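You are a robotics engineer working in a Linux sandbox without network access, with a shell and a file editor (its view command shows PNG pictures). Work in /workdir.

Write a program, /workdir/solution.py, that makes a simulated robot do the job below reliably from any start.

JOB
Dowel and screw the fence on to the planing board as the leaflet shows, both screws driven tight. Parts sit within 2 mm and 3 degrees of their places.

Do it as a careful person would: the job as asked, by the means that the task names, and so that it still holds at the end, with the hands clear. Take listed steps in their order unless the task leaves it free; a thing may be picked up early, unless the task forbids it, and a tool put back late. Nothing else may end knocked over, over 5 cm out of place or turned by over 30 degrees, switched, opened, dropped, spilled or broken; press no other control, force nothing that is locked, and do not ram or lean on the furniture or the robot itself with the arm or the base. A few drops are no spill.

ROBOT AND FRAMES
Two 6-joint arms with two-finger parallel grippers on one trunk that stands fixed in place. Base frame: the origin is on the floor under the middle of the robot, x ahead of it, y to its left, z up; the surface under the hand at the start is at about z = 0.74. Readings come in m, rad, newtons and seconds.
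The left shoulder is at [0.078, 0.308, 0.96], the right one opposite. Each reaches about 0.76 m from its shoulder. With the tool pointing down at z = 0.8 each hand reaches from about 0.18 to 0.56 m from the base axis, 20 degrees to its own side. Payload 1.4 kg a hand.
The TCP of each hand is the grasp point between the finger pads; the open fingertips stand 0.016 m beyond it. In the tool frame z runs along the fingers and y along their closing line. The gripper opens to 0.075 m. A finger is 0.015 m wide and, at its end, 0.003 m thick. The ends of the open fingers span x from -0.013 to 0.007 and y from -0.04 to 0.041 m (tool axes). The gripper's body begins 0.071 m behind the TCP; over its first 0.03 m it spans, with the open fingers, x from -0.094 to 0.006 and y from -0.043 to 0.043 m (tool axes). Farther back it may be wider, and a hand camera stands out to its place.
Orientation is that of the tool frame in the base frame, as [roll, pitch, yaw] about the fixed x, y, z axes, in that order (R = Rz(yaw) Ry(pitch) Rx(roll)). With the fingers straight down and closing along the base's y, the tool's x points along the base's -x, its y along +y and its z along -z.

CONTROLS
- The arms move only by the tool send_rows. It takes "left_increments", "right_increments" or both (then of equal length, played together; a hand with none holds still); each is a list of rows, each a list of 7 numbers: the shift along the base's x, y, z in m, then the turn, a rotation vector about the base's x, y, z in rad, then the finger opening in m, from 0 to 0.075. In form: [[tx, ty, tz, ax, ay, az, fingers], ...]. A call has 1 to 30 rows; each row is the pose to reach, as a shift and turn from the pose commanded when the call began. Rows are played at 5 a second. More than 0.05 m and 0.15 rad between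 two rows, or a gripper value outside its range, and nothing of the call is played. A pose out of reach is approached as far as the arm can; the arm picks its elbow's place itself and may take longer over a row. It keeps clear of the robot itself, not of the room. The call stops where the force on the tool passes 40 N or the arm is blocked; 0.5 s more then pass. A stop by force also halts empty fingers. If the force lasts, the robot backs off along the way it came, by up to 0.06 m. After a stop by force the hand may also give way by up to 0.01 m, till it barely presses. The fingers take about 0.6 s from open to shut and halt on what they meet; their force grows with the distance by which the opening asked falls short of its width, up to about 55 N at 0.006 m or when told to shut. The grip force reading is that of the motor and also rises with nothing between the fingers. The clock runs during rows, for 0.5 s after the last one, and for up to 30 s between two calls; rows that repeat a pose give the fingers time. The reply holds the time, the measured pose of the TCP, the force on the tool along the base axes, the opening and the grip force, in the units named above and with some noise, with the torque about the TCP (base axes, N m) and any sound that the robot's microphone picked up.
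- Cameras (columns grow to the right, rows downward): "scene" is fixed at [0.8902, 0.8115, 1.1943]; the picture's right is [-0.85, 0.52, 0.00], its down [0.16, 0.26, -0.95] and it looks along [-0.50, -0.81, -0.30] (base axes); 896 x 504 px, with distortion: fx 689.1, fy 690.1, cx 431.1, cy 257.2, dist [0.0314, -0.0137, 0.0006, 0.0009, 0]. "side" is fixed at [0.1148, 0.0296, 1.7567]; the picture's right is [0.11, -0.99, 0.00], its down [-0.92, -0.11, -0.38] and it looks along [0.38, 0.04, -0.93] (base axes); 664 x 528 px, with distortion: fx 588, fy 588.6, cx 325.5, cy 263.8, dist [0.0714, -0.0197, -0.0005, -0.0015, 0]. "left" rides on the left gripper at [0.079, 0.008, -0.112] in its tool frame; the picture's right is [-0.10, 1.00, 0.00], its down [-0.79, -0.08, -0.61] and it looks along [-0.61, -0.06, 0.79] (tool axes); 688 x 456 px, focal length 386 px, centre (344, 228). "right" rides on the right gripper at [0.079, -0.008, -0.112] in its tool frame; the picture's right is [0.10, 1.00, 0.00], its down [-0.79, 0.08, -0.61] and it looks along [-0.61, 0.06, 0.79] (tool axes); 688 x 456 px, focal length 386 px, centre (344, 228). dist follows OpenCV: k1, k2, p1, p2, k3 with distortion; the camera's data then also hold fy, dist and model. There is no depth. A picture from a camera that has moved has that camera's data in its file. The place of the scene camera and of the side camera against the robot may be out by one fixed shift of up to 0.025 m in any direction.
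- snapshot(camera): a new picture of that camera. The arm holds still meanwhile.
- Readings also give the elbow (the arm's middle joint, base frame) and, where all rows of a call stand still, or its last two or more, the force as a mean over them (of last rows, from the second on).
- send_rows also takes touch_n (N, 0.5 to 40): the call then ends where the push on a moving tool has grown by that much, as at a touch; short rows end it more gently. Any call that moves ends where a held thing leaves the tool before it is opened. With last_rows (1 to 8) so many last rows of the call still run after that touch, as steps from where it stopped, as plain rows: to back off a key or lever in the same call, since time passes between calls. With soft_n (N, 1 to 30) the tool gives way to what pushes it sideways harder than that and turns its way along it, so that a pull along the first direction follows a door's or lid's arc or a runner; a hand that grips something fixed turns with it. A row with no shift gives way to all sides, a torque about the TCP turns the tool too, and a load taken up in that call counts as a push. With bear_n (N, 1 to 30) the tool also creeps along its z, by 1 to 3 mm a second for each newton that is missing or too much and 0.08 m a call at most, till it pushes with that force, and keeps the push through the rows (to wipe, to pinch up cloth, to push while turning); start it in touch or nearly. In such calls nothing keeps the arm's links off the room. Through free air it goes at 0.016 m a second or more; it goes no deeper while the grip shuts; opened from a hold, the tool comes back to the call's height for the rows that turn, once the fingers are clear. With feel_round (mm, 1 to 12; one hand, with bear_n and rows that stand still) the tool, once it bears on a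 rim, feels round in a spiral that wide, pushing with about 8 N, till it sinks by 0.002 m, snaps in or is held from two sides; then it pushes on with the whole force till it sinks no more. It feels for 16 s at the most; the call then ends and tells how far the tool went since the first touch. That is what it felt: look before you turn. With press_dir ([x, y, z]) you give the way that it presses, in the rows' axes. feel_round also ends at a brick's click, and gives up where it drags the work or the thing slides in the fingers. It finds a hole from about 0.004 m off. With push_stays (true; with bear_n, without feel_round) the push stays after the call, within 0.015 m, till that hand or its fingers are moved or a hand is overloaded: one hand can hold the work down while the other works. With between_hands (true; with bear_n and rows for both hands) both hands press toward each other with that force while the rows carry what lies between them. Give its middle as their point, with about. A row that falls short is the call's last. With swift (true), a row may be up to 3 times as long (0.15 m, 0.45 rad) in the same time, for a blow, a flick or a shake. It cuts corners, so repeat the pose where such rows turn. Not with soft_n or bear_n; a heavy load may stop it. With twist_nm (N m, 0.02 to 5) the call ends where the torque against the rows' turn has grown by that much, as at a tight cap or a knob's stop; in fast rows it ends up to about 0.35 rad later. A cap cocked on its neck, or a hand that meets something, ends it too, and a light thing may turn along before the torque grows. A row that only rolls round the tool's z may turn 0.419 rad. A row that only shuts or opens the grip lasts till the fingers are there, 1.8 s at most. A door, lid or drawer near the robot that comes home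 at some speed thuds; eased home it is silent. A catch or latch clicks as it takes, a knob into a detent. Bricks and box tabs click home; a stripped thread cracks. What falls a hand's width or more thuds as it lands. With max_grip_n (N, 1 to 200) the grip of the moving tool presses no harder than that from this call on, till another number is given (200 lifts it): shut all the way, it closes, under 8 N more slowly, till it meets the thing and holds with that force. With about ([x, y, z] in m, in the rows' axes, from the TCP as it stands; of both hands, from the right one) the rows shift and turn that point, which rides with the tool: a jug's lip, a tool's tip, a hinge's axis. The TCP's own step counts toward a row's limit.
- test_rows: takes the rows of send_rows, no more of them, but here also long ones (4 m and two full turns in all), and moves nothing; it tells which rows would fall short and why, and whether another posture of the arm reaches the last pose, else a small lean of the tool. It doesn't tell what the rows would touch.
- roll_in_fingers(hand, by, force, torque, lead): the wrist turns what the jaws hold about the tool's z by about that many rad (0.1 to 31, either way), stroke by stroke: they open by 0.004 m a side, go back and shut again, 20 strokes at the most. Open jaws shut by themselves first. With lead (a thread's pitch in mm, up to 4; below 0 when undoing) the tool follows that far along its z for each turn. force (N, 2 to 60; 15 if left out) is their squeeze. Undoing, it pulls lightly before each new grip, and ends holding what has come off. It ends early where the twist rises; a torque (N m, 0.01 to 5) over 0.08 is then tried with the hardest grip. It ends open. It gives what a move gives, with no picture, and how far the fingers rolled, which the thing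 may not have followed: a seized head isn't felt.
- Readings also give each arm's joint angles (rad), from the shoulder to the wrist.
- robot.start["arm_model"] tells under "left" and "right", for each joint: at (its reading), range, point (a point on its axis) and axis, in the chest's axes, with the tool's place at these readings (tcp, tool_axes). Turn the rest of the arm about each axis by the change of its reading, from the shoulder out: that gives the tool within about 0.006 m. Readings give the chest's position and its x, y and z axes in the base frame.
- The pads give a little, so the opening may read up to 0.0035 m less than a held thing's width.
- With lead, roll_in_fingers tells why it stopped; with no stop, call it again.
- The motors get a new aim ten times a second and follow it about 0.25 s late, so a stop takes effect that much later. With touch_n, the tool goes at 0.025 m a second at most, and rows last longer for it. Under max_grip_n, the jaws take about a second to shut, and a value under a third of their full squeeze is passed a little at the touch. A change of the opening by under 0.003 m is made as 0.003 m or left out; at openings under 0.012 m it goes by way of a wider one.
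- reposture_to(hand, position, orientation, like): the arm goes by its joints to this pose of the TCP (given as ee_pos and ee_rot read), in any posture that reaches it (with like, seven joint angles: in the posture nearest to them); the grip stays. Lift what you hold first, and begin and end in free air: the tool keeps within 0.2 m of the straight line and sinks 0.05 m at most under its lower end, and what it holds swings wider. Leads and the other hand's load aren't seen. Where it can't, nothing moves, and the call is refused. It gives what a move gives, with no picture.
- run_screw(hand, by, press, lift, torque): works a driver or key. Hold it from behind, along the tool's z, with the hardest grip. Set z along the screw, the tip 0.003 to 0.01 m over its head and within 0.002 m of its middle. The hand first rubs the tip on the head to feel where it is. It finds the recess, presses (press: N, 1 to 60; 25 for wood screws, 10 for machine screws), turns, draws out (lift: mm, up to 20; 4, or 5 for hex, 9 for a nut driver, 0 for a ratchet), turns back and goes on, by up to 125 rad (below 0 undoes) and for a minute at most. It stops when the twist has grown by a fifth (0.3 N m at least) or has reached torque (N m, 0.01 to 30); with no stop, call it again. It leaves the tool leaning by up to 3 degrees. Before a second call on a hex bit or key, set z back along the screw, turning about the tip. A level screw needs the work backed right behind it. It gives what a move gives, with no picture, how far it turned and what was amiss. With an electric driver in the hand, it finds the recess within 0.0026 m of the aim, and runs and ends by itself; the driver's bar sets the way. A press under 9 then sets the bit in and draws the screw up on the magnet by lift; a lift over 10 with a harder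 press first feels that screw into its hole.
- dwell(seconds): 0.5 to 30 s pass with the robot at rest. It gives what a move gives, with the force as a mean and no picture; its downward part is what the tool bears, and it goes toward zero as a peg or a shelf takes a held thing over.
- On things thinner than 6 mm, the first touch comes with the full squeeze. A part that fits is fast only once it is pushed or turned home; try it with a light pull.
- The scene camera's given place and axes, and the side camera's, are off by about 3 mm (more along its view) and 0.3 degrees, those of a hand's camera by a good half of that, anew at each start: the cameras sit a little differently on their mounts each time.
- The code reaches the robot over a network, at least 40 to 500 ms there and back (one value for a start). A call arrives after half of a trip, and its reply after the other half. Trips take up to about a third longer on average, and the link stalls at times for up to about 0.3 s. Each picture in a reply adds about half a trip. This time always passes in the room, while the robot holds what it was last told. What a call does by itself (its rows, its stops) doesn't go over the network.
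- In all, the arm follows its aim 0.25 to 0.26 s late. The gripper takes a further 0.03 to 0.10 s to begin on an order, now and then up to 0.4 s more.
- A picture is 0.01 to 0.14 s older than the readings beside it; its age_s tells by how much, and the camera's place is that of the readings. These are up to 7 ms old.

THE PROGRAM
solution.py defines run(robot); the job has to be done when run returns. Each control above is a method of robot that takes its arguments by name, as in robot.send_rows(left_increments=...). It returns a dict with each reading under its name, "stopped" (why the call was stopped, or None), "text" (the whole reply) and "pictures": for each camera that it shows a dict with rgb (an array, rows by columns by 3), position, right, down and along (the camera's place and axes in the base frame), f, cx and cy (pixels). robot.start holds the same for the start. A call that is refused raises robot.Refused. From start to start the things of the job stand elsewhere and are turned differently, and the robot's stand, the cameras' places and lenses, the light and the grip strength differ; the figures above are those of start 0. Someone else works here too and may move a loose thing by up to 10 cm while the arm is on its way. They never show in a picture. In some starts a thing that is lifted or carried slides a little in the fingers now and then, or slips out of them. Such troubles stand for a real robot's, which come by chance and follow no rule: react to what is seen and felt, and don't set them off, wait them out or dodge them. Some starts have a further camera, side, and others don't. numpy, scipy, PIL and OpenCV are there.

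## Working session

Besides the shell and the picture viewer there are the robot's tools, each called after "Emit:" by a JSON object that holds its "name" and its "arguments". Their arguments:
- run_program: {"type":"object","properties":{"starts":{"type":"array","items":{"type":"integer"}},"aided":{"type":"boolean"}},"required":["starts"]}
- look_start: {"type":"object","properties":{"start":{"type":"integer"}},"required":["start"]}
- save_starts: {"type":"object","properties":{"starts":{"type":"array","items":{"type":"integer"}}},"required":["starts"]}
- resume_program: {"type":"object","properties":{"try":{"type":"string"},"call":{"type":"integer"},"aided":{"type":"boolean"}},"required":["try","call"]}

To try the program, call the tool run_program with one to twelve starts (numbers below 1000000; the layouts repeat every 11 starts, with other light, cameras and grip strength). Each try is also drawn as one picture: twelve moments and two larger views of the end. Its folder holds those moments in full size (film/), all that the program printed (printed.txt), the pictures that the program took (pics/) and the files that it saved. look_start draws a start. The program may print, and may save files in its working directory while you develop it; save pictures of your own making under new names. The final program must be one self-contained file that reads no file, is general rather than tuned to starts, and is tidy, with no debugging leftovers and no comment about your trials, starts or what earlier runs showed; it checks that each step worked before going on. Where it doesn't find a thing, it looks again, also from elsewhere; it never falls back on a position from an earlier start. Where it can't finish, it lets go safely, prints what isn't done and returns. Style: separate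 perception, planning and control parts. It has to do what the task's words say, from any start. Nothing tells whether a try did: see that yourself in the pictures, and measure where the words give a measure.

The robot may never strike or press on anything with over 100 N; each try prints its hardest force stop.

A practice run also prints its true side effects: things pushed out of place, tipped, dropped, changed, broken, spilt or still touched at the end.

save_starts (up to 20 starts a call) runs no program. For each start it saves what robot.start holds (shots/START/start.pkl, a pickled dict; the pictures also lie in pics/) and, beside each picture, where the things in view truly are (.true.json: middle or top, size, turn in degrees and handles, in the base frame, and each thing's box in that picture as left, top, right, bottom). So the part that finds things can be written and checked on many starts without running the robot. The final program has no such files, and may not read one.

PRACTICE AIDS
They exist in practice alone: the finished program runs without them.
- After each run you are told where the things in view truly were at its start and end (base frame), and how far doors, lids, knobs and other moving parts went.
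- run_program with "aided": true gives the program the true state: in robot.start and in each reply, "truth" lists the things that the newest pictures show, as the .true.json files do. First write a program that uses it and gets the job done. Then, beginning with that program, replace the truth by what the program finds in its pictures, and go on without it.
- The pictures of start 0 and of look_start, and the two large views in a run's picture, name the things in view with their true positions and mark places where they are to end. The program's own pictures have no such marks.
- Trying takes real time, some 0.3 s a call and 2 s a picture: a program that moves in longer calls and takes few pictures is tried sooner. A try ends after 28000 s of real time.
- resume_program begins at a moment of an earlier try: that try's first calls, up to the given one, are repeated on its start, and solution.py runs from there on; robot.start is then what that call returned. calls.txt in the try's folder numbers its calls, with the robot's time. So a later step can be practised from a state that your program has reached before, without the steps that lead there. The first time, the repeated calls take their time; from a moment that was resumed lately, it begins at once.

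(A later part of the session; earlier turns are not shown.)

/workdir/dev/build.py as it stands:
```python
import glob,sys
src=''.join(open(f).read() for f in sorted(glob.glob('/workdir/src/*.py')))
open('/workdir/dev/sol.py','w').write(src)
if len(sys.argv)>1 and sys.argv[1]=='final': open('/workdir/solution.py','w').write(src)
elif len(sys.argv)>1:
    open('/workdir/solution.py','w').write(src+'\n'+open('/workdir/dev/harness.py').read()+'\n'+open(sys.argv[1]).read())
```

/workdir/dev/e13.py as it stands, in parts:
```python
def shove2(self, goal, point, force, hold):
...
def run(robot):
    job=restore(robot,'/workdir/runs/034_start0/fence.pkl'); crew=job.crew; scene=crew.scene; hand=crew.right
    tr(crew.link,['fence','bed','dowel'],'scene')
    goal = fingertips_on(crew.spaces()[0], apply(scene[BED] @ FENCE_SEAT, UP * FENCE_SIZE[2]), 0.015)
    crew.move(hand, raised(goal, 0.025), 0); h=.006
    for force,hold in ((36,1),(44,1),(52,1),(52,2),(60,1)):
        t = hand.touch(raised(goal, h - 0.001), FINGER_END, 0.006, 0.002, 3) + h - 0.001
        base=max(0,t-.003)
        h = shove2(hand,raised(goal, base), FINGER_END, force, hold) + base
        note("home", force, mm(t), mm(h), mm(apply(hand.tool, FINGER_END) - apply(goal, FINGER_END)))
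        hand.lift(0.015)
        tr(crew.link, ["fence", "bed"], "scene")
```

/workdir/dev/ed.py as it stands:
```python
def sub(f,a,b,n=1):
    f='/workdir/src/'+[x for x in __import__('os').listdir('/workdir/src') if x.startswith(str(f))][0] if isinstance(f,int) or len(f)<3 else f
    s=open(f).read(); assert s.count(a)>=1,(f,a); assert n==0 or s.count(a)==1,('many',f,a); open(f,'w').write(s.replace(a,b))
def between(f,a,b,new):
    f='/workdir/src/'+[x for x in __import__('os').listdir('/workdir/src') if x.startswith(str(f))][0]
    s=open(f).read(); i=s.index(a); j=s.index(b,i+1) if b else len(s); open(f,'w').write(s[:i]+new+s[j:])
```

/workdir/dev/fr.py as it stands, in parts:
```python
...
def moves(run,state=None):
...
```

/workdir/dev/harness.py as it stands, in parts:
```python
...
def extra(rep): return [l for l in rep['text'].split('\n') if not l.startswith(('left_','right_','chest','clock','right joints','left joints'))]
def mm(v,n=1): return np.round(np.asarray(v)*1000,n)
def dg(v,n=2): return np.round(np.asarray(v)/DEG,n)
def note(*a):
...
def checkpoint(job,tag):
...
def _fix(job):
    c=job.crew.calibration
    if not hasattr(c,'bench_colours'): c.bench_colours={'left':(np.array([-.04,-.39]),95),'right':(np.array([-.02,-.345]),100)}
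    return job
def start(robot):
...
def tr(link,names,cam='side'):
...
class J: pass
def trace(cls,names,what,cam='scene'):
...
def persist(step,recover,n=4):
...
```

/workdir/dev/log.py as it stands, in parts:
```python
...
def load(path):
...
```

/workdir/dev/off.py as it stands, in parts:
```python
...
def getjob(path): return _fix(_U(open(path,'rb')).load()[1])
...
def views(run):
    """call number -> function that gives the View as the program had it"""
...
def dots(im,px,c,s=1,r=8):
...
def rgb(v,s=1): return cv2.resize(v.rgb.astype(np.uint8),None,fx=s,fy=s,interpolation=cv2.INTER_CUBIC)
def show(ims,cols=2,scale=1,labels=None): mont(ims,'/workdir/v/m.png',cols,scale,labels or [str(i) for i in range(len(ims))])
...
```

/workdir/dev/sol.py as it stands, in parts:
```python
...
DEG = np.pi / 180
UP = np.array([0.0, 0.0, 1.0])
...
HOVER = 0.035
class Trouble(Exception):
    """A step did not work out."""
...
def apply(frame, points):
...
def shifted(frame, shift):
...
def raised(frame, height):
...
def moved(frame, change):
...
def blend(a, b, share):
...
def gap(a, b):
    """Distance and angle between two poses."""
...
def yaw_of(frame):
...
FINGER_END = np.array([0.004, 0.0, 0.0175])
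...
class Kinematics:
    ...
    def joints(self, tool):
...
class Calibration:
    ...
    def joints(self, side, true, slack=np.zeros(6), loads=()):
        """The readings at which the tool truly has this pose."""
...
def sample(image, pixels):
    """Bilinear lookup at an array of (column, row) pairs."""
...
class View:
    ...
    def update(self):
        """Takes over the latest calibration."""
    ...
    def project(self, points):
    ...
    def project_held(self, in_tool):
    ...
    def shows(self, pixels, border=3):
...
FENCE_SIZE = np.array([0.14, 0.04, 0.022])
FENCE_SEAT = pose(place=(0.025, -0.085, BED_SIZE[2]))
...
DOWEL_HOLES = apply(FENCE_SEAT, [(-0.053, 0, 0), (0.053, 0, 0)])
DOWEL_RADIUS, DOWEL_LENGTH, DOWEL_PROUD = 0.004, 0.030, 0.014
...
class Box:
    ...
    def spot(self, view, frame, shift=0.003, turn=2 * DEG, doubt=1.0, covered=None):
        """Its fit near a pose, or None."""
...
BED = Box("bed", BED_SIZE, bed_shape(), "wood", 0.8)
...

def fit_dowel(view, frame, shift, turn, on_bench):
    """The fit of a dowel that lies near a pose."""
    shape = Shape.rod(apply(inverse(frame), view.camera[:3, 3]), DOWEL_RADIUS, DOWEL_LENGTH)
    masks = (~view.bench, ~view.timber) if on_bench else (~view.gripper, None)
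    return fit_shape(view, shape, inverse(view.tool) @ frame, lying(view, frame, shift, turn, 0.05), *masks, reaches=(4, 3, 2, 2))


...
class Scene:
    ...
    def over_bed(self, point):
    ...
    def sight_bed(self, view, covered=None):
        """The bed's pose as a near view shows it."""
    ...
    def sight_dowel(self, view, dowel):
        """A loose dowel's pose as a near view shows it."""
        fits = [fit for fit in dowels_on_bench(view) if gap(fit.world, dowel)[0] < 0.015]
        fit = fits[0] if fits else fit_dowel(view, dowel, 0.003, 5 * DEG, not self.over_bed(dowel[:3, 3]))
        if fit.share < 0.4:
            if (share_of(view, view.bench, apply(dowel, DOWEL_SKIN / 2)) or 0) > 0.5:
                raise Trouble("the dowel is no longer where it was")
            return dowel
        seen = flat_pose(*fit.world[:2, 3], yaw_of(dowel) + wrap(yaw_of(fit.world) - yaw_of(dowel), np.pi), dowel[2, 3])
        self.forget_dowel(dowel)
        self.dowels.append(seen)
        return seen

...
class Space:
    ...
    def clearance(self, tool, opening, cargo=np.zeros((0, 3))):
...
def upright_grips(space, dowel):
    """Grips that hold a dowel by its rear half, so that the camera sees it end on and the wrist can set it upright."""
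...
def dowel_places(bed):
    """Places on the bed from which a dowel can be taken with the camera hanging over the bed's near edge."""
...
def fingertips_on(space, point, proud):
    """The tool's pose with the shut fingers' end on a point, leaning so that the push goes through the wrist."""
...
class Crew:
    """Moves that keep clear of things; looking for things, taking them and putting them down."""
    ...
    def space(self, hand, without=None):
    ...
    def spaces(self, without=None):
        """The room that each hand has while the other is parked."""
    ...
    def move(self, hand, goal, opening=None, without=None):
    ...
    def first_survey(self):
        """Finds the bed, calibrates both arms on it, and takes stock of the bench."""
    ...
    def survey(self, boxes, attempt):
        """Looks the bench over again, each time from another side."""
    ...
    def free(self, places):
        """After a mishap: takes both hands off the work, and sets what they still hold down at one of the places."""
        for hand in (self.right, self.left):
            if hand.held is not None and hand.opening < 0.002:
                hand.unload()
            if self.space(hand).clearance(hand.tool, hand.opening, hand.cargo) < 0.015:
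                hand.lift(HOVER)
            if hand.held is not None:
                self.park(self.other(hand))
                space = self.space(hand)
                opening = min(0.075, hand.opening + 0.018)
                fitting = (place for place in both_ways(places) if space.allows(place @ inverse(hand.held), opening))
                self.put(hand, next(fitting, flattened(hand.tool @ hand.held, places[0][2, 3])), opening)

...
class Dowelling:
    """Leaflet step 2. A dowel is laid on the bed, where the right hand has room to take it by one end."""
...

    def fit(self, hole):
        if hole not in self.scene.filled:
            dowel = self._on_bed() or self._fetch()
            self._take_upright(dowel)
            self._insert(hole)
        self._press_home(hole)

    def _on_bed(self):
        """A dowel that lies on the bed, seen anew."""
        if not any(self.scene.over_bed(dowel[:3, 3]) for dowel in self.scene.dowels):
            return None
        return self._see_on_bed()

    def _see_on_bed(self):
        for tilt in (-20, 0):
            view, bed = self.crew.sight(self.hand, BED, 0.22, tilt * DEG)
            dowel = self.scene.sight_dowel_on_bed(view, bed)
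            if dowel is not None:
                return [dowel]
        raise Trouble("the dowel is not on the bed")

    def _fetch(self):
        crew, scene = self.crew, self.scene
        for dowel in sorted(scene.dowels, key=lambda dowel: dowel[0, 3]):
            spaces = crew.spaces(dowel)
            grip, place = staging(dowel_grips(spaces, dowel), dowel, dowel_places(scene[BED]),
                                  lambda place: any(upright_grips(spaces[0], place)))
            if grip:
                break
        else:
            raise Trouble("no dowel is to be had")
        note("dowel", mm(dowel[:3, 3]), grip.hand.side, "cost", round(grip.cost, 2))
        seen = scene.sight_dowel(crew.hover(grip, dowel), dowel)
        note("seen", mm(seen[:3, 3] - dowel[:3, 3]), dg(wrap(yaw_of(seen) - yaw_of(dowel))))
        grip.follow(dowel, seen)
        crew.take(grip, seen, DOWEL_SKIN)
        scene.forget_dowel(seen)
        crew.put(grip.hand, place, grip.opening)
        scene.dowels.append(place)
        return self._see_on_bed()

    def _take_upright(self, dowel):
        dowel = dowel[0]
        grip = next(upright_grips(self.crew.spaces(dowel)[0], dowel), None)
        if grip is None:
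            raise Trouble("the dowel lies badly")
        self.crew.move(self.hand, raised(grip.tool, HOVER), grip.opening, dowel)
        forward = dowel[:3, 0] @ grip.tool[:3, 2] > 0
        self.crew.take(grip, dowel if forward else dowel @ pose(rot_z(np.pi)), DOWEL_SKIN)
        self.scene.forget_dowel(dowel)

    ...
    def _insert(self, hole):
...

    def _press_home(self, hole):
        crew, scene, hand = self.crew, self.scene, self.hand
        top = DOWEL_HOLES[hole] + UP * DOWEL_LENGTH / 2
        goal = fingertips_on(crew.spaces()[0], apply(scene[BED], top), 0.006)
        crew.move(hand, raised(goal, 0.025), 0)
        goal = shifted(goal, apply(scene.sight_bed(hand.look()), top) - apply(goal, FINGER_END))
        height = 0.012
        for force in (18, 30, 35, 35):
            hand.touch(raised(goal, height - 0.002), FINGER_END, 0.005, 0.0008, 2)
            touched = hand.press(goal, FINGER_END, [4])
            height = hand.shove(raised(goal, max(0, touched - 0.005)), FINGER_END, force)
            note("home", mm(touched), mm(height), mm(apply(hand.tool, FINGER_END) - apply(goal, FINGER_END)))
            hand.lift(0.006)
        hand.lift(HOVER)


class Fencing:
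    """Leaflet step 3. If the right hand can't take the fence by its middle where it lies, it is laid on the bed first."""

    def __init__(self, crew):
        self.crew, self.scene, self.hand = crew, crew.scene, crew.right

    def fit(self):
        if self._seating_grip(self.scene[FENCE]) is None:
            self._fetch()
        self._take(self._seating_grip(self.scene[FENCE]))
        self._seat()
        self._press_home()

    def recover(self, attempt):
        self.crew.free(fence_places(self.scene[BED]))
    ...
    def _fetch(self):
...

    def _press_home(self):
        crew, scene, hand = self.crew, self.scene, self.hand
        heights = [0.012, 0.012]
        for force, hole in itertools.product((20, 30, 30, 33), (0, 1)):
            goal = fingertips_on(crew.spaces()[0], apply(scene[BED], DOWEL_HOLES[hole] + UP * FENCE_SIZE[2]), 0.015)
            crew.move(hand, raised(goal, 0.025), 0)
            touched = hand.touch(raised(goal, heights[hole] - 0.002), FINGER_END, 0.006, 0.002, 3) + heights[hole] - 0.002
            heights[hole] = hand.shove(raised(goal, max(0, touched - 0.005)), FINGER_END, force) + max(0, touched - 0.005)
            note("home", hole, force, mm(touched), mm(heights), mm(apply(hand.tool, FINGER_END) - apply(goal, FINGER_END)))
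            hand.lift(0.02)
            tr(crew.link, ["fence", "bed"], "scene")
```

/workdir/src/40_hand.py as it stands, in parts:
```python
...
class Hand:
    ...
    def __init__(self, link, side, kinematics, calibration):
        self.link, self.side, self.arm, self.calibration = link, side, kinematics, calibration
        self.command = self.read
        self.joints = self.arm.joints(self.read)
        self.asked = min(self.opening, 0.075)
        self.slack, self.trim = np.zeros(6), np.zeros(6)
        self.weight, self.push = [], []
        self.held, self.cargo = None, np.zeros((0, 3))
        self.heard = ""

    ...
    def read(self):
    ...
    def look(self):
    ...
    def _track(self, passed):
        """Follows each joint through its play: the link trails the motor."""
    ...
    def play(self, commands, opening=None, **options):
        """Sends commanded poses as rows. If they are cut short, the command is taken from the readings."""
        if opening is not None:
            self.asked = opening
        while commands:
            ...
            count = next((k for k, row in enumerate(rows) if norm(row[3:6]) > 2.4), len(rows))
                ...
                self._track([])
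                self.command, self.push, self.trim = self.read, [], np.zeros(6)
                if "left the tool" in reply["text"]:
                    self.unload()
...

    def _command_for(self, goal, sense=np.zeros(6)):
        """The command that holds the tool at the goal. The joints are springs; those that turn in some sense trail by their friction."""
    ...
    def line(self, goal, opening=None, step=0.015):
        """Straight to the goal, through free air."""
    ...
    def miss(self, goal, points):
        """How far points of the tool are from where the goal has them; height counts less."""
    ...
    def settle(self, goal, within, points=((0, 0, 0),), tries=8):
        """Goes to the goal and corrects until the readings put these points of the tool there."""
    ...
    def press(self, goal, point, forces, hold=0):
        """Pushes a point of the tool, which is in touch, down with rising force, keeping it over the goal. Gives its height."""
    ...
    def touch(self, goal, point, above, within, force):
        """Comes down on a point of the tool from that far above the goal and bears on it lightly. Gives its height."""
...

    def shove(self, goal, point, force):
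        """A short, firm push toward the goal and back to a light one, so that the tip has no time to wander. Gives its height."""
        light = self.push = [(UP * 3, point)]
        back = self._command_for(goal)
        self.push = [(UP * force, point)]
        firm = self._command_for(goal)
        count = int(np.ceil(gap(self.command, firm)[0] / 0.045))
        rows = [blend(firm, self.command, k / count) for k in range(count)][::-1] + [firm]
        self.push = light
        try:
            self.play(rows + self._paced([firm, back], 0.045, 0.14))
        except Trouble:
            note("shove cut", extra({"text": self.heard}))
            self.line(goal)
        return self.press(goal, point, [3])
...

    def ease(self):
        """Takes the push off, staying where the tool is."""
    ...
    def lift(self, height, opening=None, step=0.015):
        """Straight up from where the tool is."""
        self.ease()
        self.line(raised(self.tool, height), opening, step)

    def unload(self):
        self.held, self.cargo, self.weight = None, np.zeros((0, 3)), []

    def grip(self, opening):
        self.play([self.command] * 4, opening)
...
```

```bash
cd /workdir; python3 - <<'E'
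s=open('dev/e13.py').read()
i=s.index("    goal = fingertips_on")
s=s[:i]+'''    H=[.006,.006]
    for force,hold,hole in ((39,2,1),(39,2,0),(39,2,1),(39,2,0),(47,1,1),(47,1,0),(47,1,1),(47,1,0)):
        goal = fingertips_on(crew.spaces()[0], apply(scene[BED] @ FENCE_SEAT, ((-.058,.058)[hole],0,FENCE_SIZE[2])), 0.015)
        crew.move(hand, raised(goal, 0.02), 0); h=H[hole]
        t = hand.touch(raised(goal, h - 0.001), FINGER_END, 0.006, 0.002, 3) + h - 0.001
        base=max(0,t-.003)
        H[hole]=h = shove2(hand,raised(goal, base), FINGER_END, force, hold) + base
        note("home", hole,force, mm(t), mm(h), mm(apply(hand.tool, FINGER_END) - apply(goal, FINGER_END)))
        hand.lift(0.015)
        tr(crew.link, ["fence", "dowel"], "scene")
    checkpoint(job,'fence')
'''
open('dev/e13.py','w').write(s)
E
python3 dev/build.py dev/e13.py
```

```text
(no output)
```

Emit:
{"name": "resume_program", "arguments": {"try": "034_start0", "call": 500, "aided": true}}

```text
start 0: the program ran to its end; ended at 949 s after 110 calls; force stops 6, the hardest at 50 N; side effects: none; picture: runs/036_start0/film.png
truly, at the start (base frame, m): rebated birch bed middle [0.449, -0.182, 0.752], turned 95.0 degrees; walnut fence middle [0.638, 0.02, 0.751], turned -179.0 degrees; wooden dowel middle [0.609, -0.084, 0.744], turned 139.0 degrees; wooden dowel middle [0.605, 0.083, 0.744], turned 42.0 degrees; wood screw middle [0.443, 0.083, 0.763], turned 11.0 degrees; wood screw middle [0.473, 0.088, 0.763], turned 11.0 degrees; walnut peg middle [0.405, 0.321, 0.765], turned 90.0 degrees; walnut peg middle [0.405, 0.289, 0.765], turned 90.0 degrees; walnut peg middle [0.405, 0.257, 0.765], turned 90.0 degrees; peg block middle [0.405, 0.273, 0.751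], turned -90.0 degrees; electric cross screwdriver middle [0.567, -0.371, 0.899], turned 0.0 degrees; walnut peg middle [0.405, 0.225, 0.765], turned 90.0 degrees; way bar (green end pushed in: it drives in; red: o middle [0.567, -0.376, 0.848], slid to 0.005 (shut -0.005, open 0.005); electric cross screwdriver shaft middle [0.567, -0.37, 0.795], turned to 0.0 degrees (shut 0.0, open 360.0); cross screwdriver middle [0.651, -0.37, 0.841], turned 0.0 degrees; tool block middle [0.61, -0.37, 0.775], turned 0.0 degrees
truly, at the end (base frame, m): rebated birch bed middle [0.45, -0.185, 0.752], turned 95.0 degrees; walnut fence middle [0.482, -0.267, 0.775], turned -175.0 degrees; wood screw middle [0.443, 0.083, 0.763], turned 11.0 degrees; wood screw middle [0.473, 0.088, 0.763], turned 11.0 degrees; electric cross screwdriver shaft middle [0.567, -0.37, 0.795], turned to 0.0 degrees (shut 0.0, open 360.0); way bar (green end pushed in: it drives in; red: o middle [0.567, -0.376, 0.848], slid to 0.005 (shut -0.005, open 0.005); electric cross screwdriver middle [0.567, -0.371, 0.899], turned 0.0 degrees; tool block middle [0.61, -0.37, 0.775], turned 0.0 degrees; walnut peg middle [0.405, 0.321, 0.765], turned 90.0 degrees; walnut peg middle [0.405, 0.289, 0.765], turned 90.0 degrees; cross screwdriver middle [0.651, -0.37, 0.841], turned 0.0 degrees; walnut peg middle [0.405, 0.257, 0.765], turned 90.0 degrees; peg block middle [0.405, 0.273, 0.751], turned -90.0 degrees; walnut peg middle [0.405, 0.225, 0.765], turned 90.0 degrees; screw stand middle [0.429, 0.079, 0.756], turned 11.0 degrees; tenoned rail middle [0.585, 0.297, 0.756], turned -91.0 degrees
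truly, parts that move: way bar (green end pushed in: it drives in; red: o slides from -5 (shut) to 5 (open) mm: 5 at the start, 5 to 5 on the way, 5 at the end; electric cross screwdriver shaft turns from 0 (shut) to 360 (open) degrees: 0 at the start, 0 to 0 on the way, 0 at the end
```

```bash
cd /workdir; cat $(ls -d runs/* | tail -1)/notes.txt | cut -c1-170 | tail -60
```

```text
501   T ch bed [0.45, -0.185, 0.752] y95.0 t180 |  fence [0.482, -0.267, 0.78] y-175.0 t0
508 lead 152.4 21.69 7
509 shove cut ['stops so far: 3', 'stopped in row 4 (right hand): the arm was blocked (hand on something outside); the commanded pose is now the measured one'] [-0.3, 0.8
511 home 1 39 5.8 4.7 [-1.  -0.1  4.7]
514   T  fence [0.482, -0.267, 0.78] y-175.0 t0
522 lead 109.6 17.66 5
523 shove cut ['stops so far: 4, the hardest at 41 N', 'stopped in row 3 (right hand): the force on the tool passed its limit at 41 N (the readings are from after the sto
525 home 0 39 5.6 3.3 [ 1.6 -0.4  3.3]
528   T  fence [0.482, -0.267, 0.779] y-175.0 t0
537 lead 154.4 21.69 7
538 shove cut ['stops so far: 5, the hardest at 41 N', 'stopped in row 5 (right hand): the arm was blocked (hand on something outside); the commanded pose is now the meas
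540 home 1 39 5.4 3.4 [-1.4 -0.6  3.4]
543   T  fence [0.482, -0.267, 0.778] y-175.0 t0
550 lead 109.8 17.63 5
551 shove cut ['stops so far: 6, the hardest at 41 N', 'stopped in row 3 (right hand): the force on the tool passed its limit at 40 N (the readings are from after the sto
553 home 0 39 3.6 2.2 [-0.1 -0.   2.2]
556   T  fence [0.482, -0.267, 0.778] y-175.0 t0
564 lead 182.6 25.73 6
565 shove cut ['stops so far: 7, the hardest at 49 N', 'stopped in row 3 (right hand): the force on the tool passed its limit at 49 N (the readings are from after the sto
567 home 1 47 4.0 1.9 [-0.8 -0.2  1.9]
570   T  fence [0.482, -0.267, 0.777] y-175.0 t0
577 lead 129.6 20.84 4
578 shove cut ['stops so far: 8, the hardest at 50 N', 'stopped in row 3 (right hand): the force on the tool passed its limit at 50 N (the readings are from after the sto
580 home 0 47 2.5 0.5 [-1.5  0.3  0.5]
583   T  fence [0.482, -0.267, 0.776] y-175.0 t0
590 lead 182.5 25.72 6
591 shove cut ['stops so far: 9, the hardest at 50 N', 'stopped in row 3 (right hand): the force on the tool passed its limit at 46 N (the readings are from after the sto
593 home 1 47 2.3 0.3 [-0.4 -0.2  0.3]
596   T  fence [0.482, -0.267, 0.775] y-175.0 t0
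604 lead 128.9 20.84 4
605 shove cut ['stops so far: 10, the hardest at 50 N', 'stopped in row 3 (right hand): the force on the tool passed its limit at 48 N (the readings are from after the st
607 home 0 47 0.9 -0.1 [-0.1 -0.5 -0.1]
610   T  fence [0.482, -0.267, 0.775] y-175.0 t0
610 CHECKPOINT fence
```

```bash
cd /workdir; cat > /tmp/a.py <<'E'
exec(open('/workdir/dev/off.py').read())
job=getjob('/workdir/runs/031_start0/dowel1.pkl'); h=job.crew.right; S=job.crew.scene
for run,hi in (('034',255),('033',262)):
    L=load(f'/workdir/runs/{run}_start0'); V=views(f'/workdir/runs/{run}_start0')
    v=V[242](); fit=BED.spot(v,S[BED]); top=apply(fit.world,DOWEL_HOLES[1]+UP*.014); print(run,'top',mm(top))
    for n,a,r in L:
        if 241<=r['n']<=hi and 'right_ee_pos' in r:
            h.link.readings.update(r); h._track([]); print(r['n'],len(a.get('right_increments',[])),mm(apply(h.tool,FINGER_END)-top),r['right_ft_force'])
im=rgb(v,3); dots(im,v.project(np.array([top,top+UP*.0095])),(255,0,0),3,16); dots(im,v.project_held(FINGER_END),(0,255,0),3,16)
show([im[200:800,700:1400]],1)
E
python3 /tmp/a.py
```

```text
034 top [ 531.1 -250.8  778.3]
241 1 [-11.7  -6.5  21.1] [-0.4, 0.4, -0.1]
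243 4 [-15.1  -2.5  13.5] [-3.5, 0.0, 0.5]
244 4 [-6.8  0.8 18.3] [2.6, 0.4, -0.5]
245 3 [-8.6 -1.1 15.9] [0.3, -0.3, -0.6]
246 2 [-2.2  0.4 21.9] [-0.4, -0.3, -0.1]
247 3 [-3.8 -0.4 14.4] [-0.3, -0.1, 0.9]
248 2 [-3.4 -0.4 12.9] [1.2, 0.6, 0.2]
249 1 [-0.4 -0.2 15.8] [-2.9, 0.0, 0.9]
250 6 [-1.1  0.6  9.6] [-0.4, -0.9, 1.4]
251 1 [-1.5  0.5  9.3] [-1.2, 0.5, 2.2]
252 2 [-3.2  2.1  8.2] [-4.8, -0.7, 3.6]
253 6 [-13.    2.8 -12.4] [-0.6, 0.1, -0.4]
254 3 [-10.9   3.3 -13.9] [-2.2, 0.5, 6.0]
255 2 [-11.1   3.7 -12.8] [0.6, 0.3, 0.4]
033 top [ 531.1 -250.8  778.3]
241 1 [-11.8  -4.7  21.1] [-0.4, 0.4, -0.1]
243 4 [-15.4  -1.3  12.6] [-4.9, -0.7, 0.4]
244 4 [-6.2 -0.3 18.3] [2.8, 0.5, -0.5]
245 3 [-8.8 -0.4 16.6] [1.8, -0.2, -0.5]
246 3 [-5.3 -0.8 19.2] [1.0, 0.0, 0.1]
247 2 [-2.2 -0.5 20.9] [4.4, 0.3, -0.2]
248 2 [-1.3 -0.4 16.5] [0.0, 0.4, 1.0]
249 1 [-1.2 -0.2 14.1] [-0.3, 0.1, 1.5]
250 2 [ 0.9 -0.  17.3] [-4.3, -0.6, -1.3]
251 1 [-2.2  0.  14.3] [1.6, 0.3, -0.3]
252 2 [-1.8  0.  13.9] [-4.0, -0.2, -0.3]
253 1 [ 2.   0.4 19.9] [4.3, -0.2, -0.1]
254 1 [-1.1  0.1 14. ] [-1.2, 0.5, 0.2]
255 1 [-1.7  0.  15.4] [-1.0, -0.1, -0.1]
256 5 [ 0.   0.3 10.4] [0.5, -0.2, 4.3]
257 1 [-0.   0.3 10.6] [0.9, 0.5, 2.6]
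258 2 [-0.4  0.2  9.5] [-3.3, -1.1, 1.5]
259 6 [-2.7 -0.4  4.8] [-3.1, -0.3, 0.4]
260 1 [-1.6 -0.2  5.4] [4.2, 1.2, 3.5]
261 2 [-0.6  0.1  7. ] [-5.0, -0.3, 0.6]
262 2 [ 1.3  0.3 14.1] [0.6, 0.3, -0.7]
```

```bash
cd /workdir; cat dev/fr.py; cat > /tmp/a.py <<'E'
exec(open('/workdir/dev/off.py').read())
job=getjob('/workdir/runs/031_start0/dowel1.pkl'); h=job.crew.right; S=job.crew.scene
cmd=h.command; q0=h.joints
L=load(f'/workdir/runs/033_start0')
for n,a,r in L:
    if 241<=r['n']<=258 and 'right_increments' in a:
        cmd=moved(cmd,np.array(a['right_increments'][-1][:6])); h.link.readings.update(r); q=h.arm.joints(h.read); qc=h.arm.joints(cmd)
        print(r['n'],len(a['right_increments']),'moved',dg(q-q0),'lead',dg(qc-q)); q0=q
E
python3 /tmp/a.py
```

```text
exec(open('/workdir/dev/off.py').read())
def rd(R,s): return pose(Rotation.from_euler('xyz',R[s+'_ee_rot']).as_matrix(),R[s+'_ee_pos'])
def moves(run,state=None):
    L=load(run); out=[]
    if state: c=getjob(state).crew; H={h.side:h for h in (c.left,c.right)}; kin={s:H[s].arm for s in H}; cmd={s:H[s].command for s in H}; R=dict(c.link.readings)
    else: R=dict(L[0][2]); kin={s:Kinematics(R['arm_model'][s],R['chest position']) for s in ('left','right')}; cmd={s:rd(R,s) for s in kin}
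    for n,a,r in L[1:]:
        if n!='send_rows': continue
        s='left' if 'left_increments' in a else 'right'; rows=np.array(a[s+'_increments']); k=kin[s]
        q0=k.joints(rd(R,s)); c0=k.joints(cmd[s]); C=np.array([k.joints(moved(cmd[s],x[:6])) for x in rows]); cmd[s]=moved(cmd[s],rows[-1,:6]); R.update(r)
        if r['stopped']: cmd[s]=rd(R,s); continue
        out.append(dict(n=r.get('n'),s=s,q0=q0,c0=c0,C=C,q=k.joints(rd(R,s)),F=np.array(R[s+'_ft_force']),tau=k.weight_torques(q0)))
    return out
241 1 moved [-0.06  0.7  -1.08  0.27 -0.07  0.33] lead [ 0.12 -0.48 -0.06 -2.52 -0.02 -0.32]
243 4 moved [ 0.81  0.46  1.2  -1.13 -0.23  0.69] lead [ 0.15 -1.23 -0.2  -2.51 -0.28  0.15]
244 4 moved [ 0.03 -0.14 -1.07 -0.56 -0.05 -0.27] lead [-0.02 -1.4   0.09 -2.72 -0.18 -0.41]
245 3 moved [-0.23 -0.08  0.54 -0.07  0.34 -0.11] lead [-0.18 -1.57  0.36 -3.22  0.2  -0.34]
246 3 moved [-0.16 -0.34  0.04 -0.61 -0.15  0.12] lead [-0.09 -1.46  0.15 -3.16 -0.24 -0.27]
247 2 moved [ 0.31 -0.11 -0.16 -0.41 -0.19  0.13] lead [ 0.04 -1.46  0.16 -3.09 -0.12 -0.32]
248 2 moved [-0.01  0.2   0.72 -1.27  0.18 -0.07] lead [ 0.12 -0.54  0.4  -3.06 -0.25 -0.16]
249 1 moved [ 0.02  0.28  0.06 -0.29  0.01 -0.03] lead [ 0.12 -0.82  0.1  -2.9  -0.14 -0.19]
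250 2 moved [-0.04 -0.13 -0.51  0.29 -0.02  0.01] lead [ 0.14 -1.45  0.35 -3.09 -0.11 -0.23]
251 1 moved [ 0.09 -0.17  1.01 -0.55  0.01 -0.19] lead [ 0.04 -1.29 -0.02 -2.77 -0.15 -0.04]
252 2 moved [-0.09  0.11 -0.11 -0.   -0.02  0.03] lead [-0.01 -0.67 -0.71 -2.09 -0.13 -0.  ]
253 1 moved [ 0.07 -0.03 -1.34  0.92 -0.06  0.17] lead [-0.15 -1.06  0.47 -2.93 -0.09 -0.15]
254 1 moved [-0.06  0.03  1.34 -1.08 -0.04  0.  ] lead [-0.04 -0.92  0.04 -2.7  -0.1  -0.01]
255 1 moved [-0.08 -0.02 -0.31  0.56  0.01 -0.02] lead [-0.02 -1.02 -0.41 -2.53 -0.14  0.02]
256 5 moved [-0.07  0.47  0.37 -1.19  0.05  0.21] lead [-0.01 -0.43  0.48 -3.38 -0.19 -0.19]
257 1 moved [-0.   -0.04  0.03  0.01  0.14 -0.11] lead [-0.02 -0.19  0.47 -2.61 -0.16 -0.04]
258 2 moved [ 0.11  0.24 -0.19  0.19 -0.19  0.11] lead [-0.13  0.18  1.03 -2.46  0.13 -0.27]
```

```bash
cd /workdir; cat > /tmp/a.py <<'E'
exec(open('/workdir/dev/fr.py').read())
M=moves('/workdir/runs/036_start0','/workdir/runs/034_start0/fence.pkl')
for m in M:
    if m['n']<570 and abs(m['F'][2])<2.5: print(m['n'],len(m['C']),'moved',dg(m['q']-m['q0']),'lead',dg(m['C'][-1]-m['q']))
E
python3 /tmp/a.py
```

```text
502 1 moved [ 0.2   0.43 -0.8  -1.11 -0.25 -0.22] lead [-0.18 -0.26 -1.44  0.79  0.43  0.23]
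503 3 moved [-0.28  0.48 -0.09 -0.4   0.24 -0.05] lead [-0.32 -0.71 -1.33  0.95  0.7   0.15]
504 2 moved [-0.08 -0.01 -0.12  0.23  0.11  0.04] lead [-0.29 -1.06 -1.57  0.95  0.74  0.07]
505 3 moved [ 0.11 -0.01 -1.    0.61  0.04 -0.  ] lead [-0.44 -1.23 -0.89  0.49  0.84  0.11]
506 2 moved [-0.07  0.01  1.42 -1.95  0.08  0.04] lead [-0.4  -0.86 -1.07  0.71  0.87  0.08]
513 3 moved [ 0.02 -0.   -1.01  2.67  0.02 -0.02] lead [-0.02 -1.5  -0.78  0.27  0.01  0.02]
515 6 moved [ -0.2  -22.13  38.9  -16.2    0.05  -0.13] lead [-0.02 -2.47  0.14 -0.01  0.23  0.18]
516 4 moved [-0.13 -0.53  0.88 -0.76  0.23  0.66] lead [-0.26 -1.95 -0.17 -0.17  0.47  0.08]
517 3 moved [-0.05 -0.69 -0.08 -0.05  0.4  -0.61] lead [-0.25 -1.82 -0.85  0.52  0.13 -0.17]
518 2 moved [-0.09 -0.05 -0.1   0.07 -0.59  0.69] lead [-0.14 -2.09 -0.88  0.52 -0.08 -0.01]
519 2 moved [ 0.14 -0.46 -0.03 -0.05  0.56 -0.93] lead [ 0.02 -1.92 -0.95  0.61  0.14  0.03]
520 2 moved [ 0.2   0.67  0.65 -1.65 -0.49  0.47] lead [-0.09 -1.28 -0.57  0.47 -0.15  0.49]
527 3 moved [ 0.1  -0.18 -0.72  4.    0.04  0.13] lead [-0.1  -2.   -0.86 -0.6  -0.   -0.13]
529 8 moved [ -0.05  22.18 -39.5   16.39   0.26  -0.06] lead [ 0.05 -0.62 -0.67 -1.08 -0.1   0.3 ]
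530 3 moved [-0.13  0.25  0.38 -1.05  0.18  0.43] lead [ 0.14 -0.93 -0.9  -1.09  0.13  0.29]
531 3 moved [ 0.18 -0.03 -0.01 -0.52 -0.32 -0.  ] lead [-0.17 -1.1  -1.1  -0.85 -0.32  0.19]
532 3 moved [-0.03 -0.13 -0.17  0.08 -0.12 -0.03] lead [ 0.03 -1.16 -1.14 -1.03 -0.19  0.24]
533 2 moved [-0.01 -0.14 -0.19 -0.21  0.38  0.04] lead [ 0.02 -1.16 -1.09 -0.94 -0.02  0.2 ]
534 3 moved [ 0.16  0.4   0.49 -0.59 -0.16 -0.  ] lead [-0.16 -0.48 -0.46 -1.46 -0.08  0.21]
535 2 moved [-0.32  0.11 -0.34 -0.22 -0.17  0.07] lead [-0.28 -1.39 -0.76 -1.45 -0.02  0.15]
542 3 moved [ 0.11 -0.15 -0.31  2.36 -0.09  0.02] lead [-0.11 -1.36 -1.46  0.57  0.11 -0.02]
544 6 moved [ -0.14 -22.56  38.95 -16.29   0.19  -0.08] lead [-0.13 -2.16 -0.47  0.4   0.23  0.15]
545 4 moved [-0.27 -0.17  0.78 -0.91  0.28  0.46] lead [-0.3  -1.68 -0.53 -0.18  0.47  0.01]
546 3 moved [-0.18 -0.01 -0.32  0.03  0.44 -0.68] lead [-0.18 -2.13 -0.96  0.43  0.11 -0.09]
547 3 moved [ 0.08 -0.28 -0.24  0.02 -0.3   0.68] lead [ 0.04 -2.31 -0.86  0.44 -0.39  0.11]
548 2 moved [ 0.21 -0.57 -0.2  -0.02 -0.42 -0.58] lead [-0.11 -2.1  -0.71  0.45 -0.04 -0.17]
555 3 moved [ 0.04 -0.34 -0.94  3.81 -0.12 -0.05] lead [-0.04 -1.86 -0.62 -0.41  0.16  0.05]
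557 8 moved [  0.15  22.3  -39.58  16.08  -0.1   -0.03] lead [ 0.07 -0.52 -0.77 -0.4   0.    0.16]
558 2 moved [ 0.42  0.29  0.16 -0.83 -0.35  0.68] lead [ 0.06 -0.76 -0.63 -0.87 -0.04  0.03]
559 2 moved [-0.43 -0.04  0.02 -0.41  0.56 -0.7 ] lead [-0.15 -0.86 -0.77 -0.66  0.19 -0.15]
560 2 moved [ 0.01  0.09 -0.05 -0.15 -0.23  0.4 ] lead [ 0.2  -1.08 -0.85 -0.56 -0.35  0.31]
561 2 moved [ 0.13  0.16  0.43 -0.57 -0.19  0.08] lead [ 0.09 -0.58 -0.19 -1.04 -0.19  0.25]
562 2 moved [ 0.09  0.11 -0.34 -0.47  0.24 -0.15] lead [ 0.09 -1.11 -0.49 -0.74  0.02  0.16]
569 3 moved [ 0.15 -0.1  -0.75  2.68 -0.1   0.05] lead [-0.15 -1.43 -1.    0.24  0.12 -0.05]
```

```bash
cd /workdir; cat > /tmp/a.py <<'E'
exec(open('/workdir/dev/fr.py').read())
for run,state in (('022',None),('031','024_start0/dowel0.pkl'),('034','031_start0/dowel1.pkl'),('036','034_start0/fence.pkl')):
    M=moves(f'/workdir/runs/{run}_start0',state and '/workdir/runs/'+state)
    for s in ('left','right'):
        X=[(m['n'],dg(m['C'][-1]-m['q'])) for m in M if m['s']==s and abs(m['F'][2])<1.5]
        for k in range(0,len(X),14):
            c=X[k:k+14]; print(run,s,c[0][0],c[-1][0],np.median([x[1] for x in c],0))
E
python3 /tmp/a.py
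```

```text
022 left 1 41 [-0.12  -0.13  -0.015 -0.105 -0.06  -0.155]
022 left 42 49 [-0.14 -0.38  0.6  -0.51  0.2  -0.2 ]
022 right 3 62 [ 0.08   0.15   0.065 -0.255  0.1   -0.15 ]
022 right 63 72 [ 0.12  0.1   0.11 -0.32  0.12 -0.02]
031 right 132 153 [ 0.075  0.025  0.245 -0.195  0.06  -0.085]
031 right 156 175 [-0.01  -0.12   0.325 -0.235  0.125 -0.14 ]
031 right 176 201 [-0.03  -0.32   0.085 -0.09   0.    -0.08 ]
031 right 202 226 [-0.055 -0.6    0.25  -0.525  0.    -0.1  ]
031 right 227 240 [ 0.11 -1.06 -0.33 -0.88  0.03  0.  ]
034 left 318 336 [ 0.01  0.3   0.31 -0.3  -0.05 -0.05]
034 right 241 258 [-0.05  -1.35   0.1   -2.965 -0.12  -0.225]
034 right 259 283 [-0.735 -1.125  0.35  -3.66  -1.93  -0.785]
034 right 284 302 [-0.235 -0.695  0.34  -3.16  -0.805 -0.475]
034 right 303 347 [-0.18  -1.15   0.12  -2.605 -0.695 -0.53 ]
034 right 348 363 [-0.165 -1.495 -0.455 -2.76  -0.235 -0.345]
034 right 364 386 [-0.1   -1.36  -0.235 -2.575 -0.06  -0.205]
034 right 387 410 [-0.085 -1.085 -0.205 -2.625  0.035 -0.2  ]
034 right 411 431 [-0.14  -1.285 -0.1   -2.66   0.005 -0.25 ]
034 right 432 456 [-0.01  -1.26  -0.335 -2.58  -0.015 -0.115]
034 right 457 475 [-0.06  -1.175 -0.285 -2.535 -0.055 -0.19 ]
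034 right 476 499 [-0.01 -1.21 -0.12 -2.7  -0.15 -0.06]
036 right 502 529 [-0.16  -1.39  -0.87   0.505  0.185  0.08 ]
036 right 530 558 [-0.075 -1.26  -0.815 -0.63  -0.02   0.15 ]
036 right 559 586 [-0.055 -1.26  -0.87  -0.135  0.09  -0.05 ]
036 right 587 602 [-0.06 -1.75 -0.51 -0.08 -0.08  0.04]
```

```bash
cd /workdir; cat > /tmp/p.py <<'E'
exec(open('/workdir/dev/ed.py').read())
between(40,"    def shove(self","    def ease(self)",'''    def shove(self, goal, point, force):
        """A short, firm push of a point that is in touch at the goal, so that it has no time to wander; then up again."""
        light, self.push = self.command, [(UP * force, point)]
        firm = self._command_for(goal)
        count = int(np.ceil(max(np.divide(gap(light, firm), (0.14, 0.42)))))
        ramp = [blend(light, firm, k / count) for k in range(count + 1)]
        self.push = [(UP * 3, point)]
        try:
            self.play(ramp[1:] + ramp[::-1], swift=True)
        except Trouble:
            note("shove cut", extra({"text": self.heard})[0])
        self.lift(0.012)

''')
sub(40,'''        self.ease()
        self.line(raised(self.tool, height), opening, step)
''','''        self.ease()
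        before = self.joints
        self.line(raised(self.tool, height + 0.018 * self.adrift), opening, step)
        if self.adrift:
            sense = np.clip((self.joints - before) / (0.3 * DEG), -1, 1)
            self.command, self.adrift = self._command_for(self.tool, sense), False
''')
sub(40,'''"""Straight up from where the tool is."""''','''"""Straight up from where the tool is. After a stop, the readings in free air tell anew what is commanded."""''')
sub(40,"                self.command, self.push, self.trim = self.read, [], np.zeros(6)\n","                self.command, self.push, self.trim, self.adrift = self.read, [], np.zeros(6), True\n")
sub(40,"        self.command = self.read\n        self.joints","        self.command, self.adrift = self.read, False\n        self.joints")
sub(45,"            if self.space(hand).clearance(hand.tool, hand.opening, hand.cargo) < 0.015:","            if hand.adrift or self.space(hand).clearance(hand.tool, hand.opening, hand.cargo) < 0.015:")
sub(22,"def fit_dowel(",'''def brightness(view, centre, radii):
    """How light level rings round a point are, each as the median of what shows of it."""
    angles = np.arange(16) * np.pi / 8
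    pixels = view.project(centre + np.multiply.outer(radii, np.c_[np.cos(angles), np.sin(angles), np.zeros(16)]))
    return np.array([np.median(sample(view.light, ring[shown])) if shown.sum() > 5 else np.nan
                     for ring, shown in zip(pixels, view.shows(pixels))])


def gapes(view, hole):
    """Whether a dowel's hole is seen to be empty."""
    inside, around = brightness(view, hole, (0.002, 0.008))
    note("gapes", round(inside - around, 2))
    return inside < around - 0.7


def fit_dowel(''')
between(50,"    def fit(self, hole):","    def _see_on_bed(self)",'''    def fit(self, hole):
        if hole not in self.scene.filled:
            self._take_upright(self._staged())
            self._insert(hole)
        self._press_home(hole)

    def recover(self, attempt):
        self.crew.free(dowel_places(self.scene[BED]))
        self.crew.survey([], attempt)

    def _staged(self):
        """A dowel that lies on the bed. The bed is searched first if the bench has too few."""
        scene = self.scene
        loose = [dowel for dowel in scene.dowels if not scene.over_bed(dowel[:3, 3])]
        dowel = self._see_on_bed() if len(loose) + len(scene.filled) < len(DOWEL_HOLES) else None
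        if dowel is None or not any(upright_grips(self.crew.spaces(dowel)[0], dowel)):
            self._fetch()
            dowel = self._see_on_bed()
        if dowel is None:
            raise Trouble("the dowel is not on the bed")
        return dowel

''')
sub(50,'''                return [dowel]
        raise Trouble("the dowel is not on the bed")
''','''                return dowel
        return None
''')
sub(50,'''        scene.dowels.append(place)
        return self._see_on_bed()
''','''        scene.dowels.append(place)
''')
sub(50,"        dowel = dowel[0]\n","")
between(50,"    def _press_home(self, hole):","class Fencing:",'''    def _press_home(self, hole):
        """Shoves the dowel down with the fingertips until it stands no higher than it should and sinks no more."""
        crew, scene, hand = self.crew, self.scene, self.hand
        top = DOWEL_HOLES[hole] + UP * DOWEL_PROUD
        goal = fingertips_on(crew.spaces()[0], apply(scene[BED], top), 0.006)
        crew.move(hand, raised(goal, 0.028), 0)
        last, shoves = 0.012, 0
        for _ in range(10):
            hand.settle(raised(goal, 0.024), 0.003)
            view = hand.look()
            bed = scene.sight_bed(view)
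            if gapes(view, apply(bed, DOWEL_HOLES[hole])):
                scene.filled.remove(hole)
                raise Trouble("the dowel is not in its hole")
            goal = shifted(goal, apply(bed, top) - apply(goal, FINGER_END))
            height = hand.feel(goal, FINGER_END, last, 0.0007)
            off = hand.miss(raised(goal, height), [FINGER_END])
            note("home", mm(height), "off", mm(off))
            if off > 0.0014 or height < -0.004:
                hand.lift(0.024 - height)
            elif shoves > 1 and height < 0.002 and (height > last - 0.0007 or height < -0.0005):
                hand.lift(HOVER)
                return
            else:
                hand.shove(raised(goal, max(0, height - 0.004)), FINGER_END, 26 if height > 0.005 else 37)
                last, shoves = height, shoves + 1
        raise Trouble("the dowel doesn't go home")


''')
sub(40,"    def shove(self",'''    def feel(self, goal, point, highest, within):
        """The height over the goal of what lies under a point of the tool, which is known to be no higher than that."""
        self.settle(raised(goal, highest + 0.004), within, [point])
        self.line(raised(goal, highest - 0.004), step=0.005)
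        for _ in range(3):
            height = self.height(goal, point)
            self.line(raised(goal, height - 0.004), step=0.005)
            if self.height(goal, point) > height - 0.0012:
                break
        return self.press(goal, point, [3])

    def shove(self''')
between(50,"    def _press_home(self):",None,'''    def _press_home(self):
        """Shoves on the fence over each dowel in turn, until both ends are down and sink no more."""
        crew, scene, hand = self.crew, self.scene, self.hand
        tops = apply(scene[BED], DOWEL_HOLES + UP * FENCE_SIZE[2])
        goals = [fingertips_on(crew.spaces()[0], top, 0.012) for top in tops]
        last, home = [0.014, 0.014], [False, False]
        for end in (1, 0) * 9:
            crew.move(hand, raised(goals[end], last[end] + 0.012), 0)
            height = hand.feel(goals[end], FINGER_END, last[end], 0.002)
            note("home", end, mm(height), mm(hand.miss(raised(goals[end], height), [FINGER_END])))
            if height < -0.008:
                raise Trouble("the fence is not on its seat")
            home[end] = last[end] - 0.0008 < height < 0.0025
            if all(home):
                hand.lift(HOVER)
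                return
            hand.shove(raised(goals[end], max(0, height - 0.003)), FINGER_END, 48)
            last[end] = height
        raise Trouble("the fence doesn't go home")
''')
sub('/workdir/dev/harness.py',"    c=job.crew.calibration\n","    c=job.crew.calibration\n    for h in (job.crew.left,job.crew.right): h.__dict__.setdefault('adrift',False)\n")
E
python3 /tmp/p.py
cat > dev/e9.py <<'E'
@guarded
def run(robot):
    job=J(); job.crew=crew=Crew(start(robot)); S=scene=crew.scene
    crew.first_survey()
    note('clock',crew.link.readings['clock'],'sightings',len(crew.calibration.sightings),'misfit',round(crew.calibration.misfit),len(crew.calibration.marks))
    for k,f in S.frames.items(): note(k,mm(f[:2,3]),dg(yaw_of(f)))
    for f in S.dowels: note('dowel',mm(f[:2,3]),dg(yaw_of(f)))
    checkpoint(job,'survey')
    D=Dowelling(crew)
    trace(Hand,['shove'],lambda t:'fence' in t['name'] and t['centre'][1]<-.2 or ('dowel' in t['name'] and t['tilt']<9))
    for hole in (0,1):
        persist(lambda:D.fit(hole),D.recover); checkpoint(job,f'dowel{hole}')
    F=Fencing(crew)
    persist(F.fit,F.recover); checkpoint(job,'fence')
E
python3 dev/build.py dev/e9.py
```

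```text
(no output)
```

Emit:
{"name": "run_program", "arguments": {"starts": [0], "aided": true}}

```text
start 0: the program ran to its end; ended at 628 s after 379 calls; force stops 9, the hardest at 49 N; side effects: none; picture: runs/037_start0/film.png
truly, at the start (base frame, m): rebated birch bed middle [0.449, -0.182, 0.752], turned 95.0 degrees; walnut fence middle [0.638, 0.02, 0.751], turned -179.0 degrees; wooden dowel middle [0.609, -0.084, 0.744], turned 139.0 degrees; wooden dowel middle [0.605, 0.083, 0.744], turned 42.0 degrees; wood screw middle [0.443, 0.083, 0.763], turned 11.0 degrees; wood screw middle [0.473, 0.088, 0.763], turned 11.0 degrees; walnut peg middle [0.405, 0.321, 0.765], turned 90.0 degrees; walnut peg middle [0.405, 0.289, 0.765], turned 90.0 degrees; walnut peg middle [0.405, 0.257, 0.765], turned 90.0 degrees; peg block middle [0.405, 0.273, 0.751], turned -90.0 degrees; electric cross screwdriver middle [0.567, -0.371, 0.899], turned 0.0 degrees; walnut peg middle [0.405, 0.225, 0.765], turned 90.0 degrees; way bar (green end pushed in: it drives in; red: o middle [0.567, -0.376, 0.848], slid to 0.005 (shut -0.005, open 0.005); electric cross screwdriver shaft middle [0.567, -0.37, 0.795], turned to 0.0 degrees (shut 0.0, open 360.0); cross screwdriver middle [0.651, -0.37, 0.841], turned 0.0 degrees; tool block middle [0.61, -0.37, 0.775], turned 0.0 degrees
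truly, at the end (base frame, m): rebated birch bed middle [0.448, -0.181, 0.752], turned 96.0 degrees; walnut fence middle [0.481, -0.264, 0.775], turned -174.0 degrees; wooden dowel middle [0.534, -0.258, 0.763], turned 93.0 degrees; wooden dowel middle [0.429, -0.269, 0.764], turned 90.0 degrees; wood screw middle [0.443, 0.083, 0.763], turned 11.0 degrees; wood screw middle [0.473, 0.088, 0.763], turned 11.0 degrees; way bar (green end pushed in: it drives in; red: o middle [0.567, -0.376, 0.848], slid to 0.005 (shut -0.005, open 0.005); electric cross screwdriver shaft middle [0.567, -0.37, 0.795], turned to 0.0 degrees (shut 0.0, open 360.0); electric cross screwdriver middle [0.567, -0.371, 0.899], turned 0.0 degrees; tool block middle [0.61, -0.37, 0.775], turned 0.0 degrees; cross screwdriver middle [0.651, -0.37, 0.841], turned 0.0 degrees; walnut peg middle [0.405, 0.321, 0.765], turned 90.0 degrees; walnut peg middle [0.405, 0.289, 0.765], turned 90.0 degrees; walnut peg middle [0.405, 0.257, 0.765], turned 90.0 degrees; peg block middle [0.405, 0.273, 0.751], turned -90.0 degrees; walnut peg middle [0.405, 0.225, 0.765], turned 90.0 degrees
truly, parts that move: way bar (green end pushed in: it drives in; red: o slides from -5 (shut) to 5 (open) mm: 5 at the start, 5 to 5 on the way, 5 at the end; electric cross screwdriver shaft turns from 0 (shut) to 360 (open) degrees: 0 at the start, 0 to 0 on the way, 0 at the end
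```

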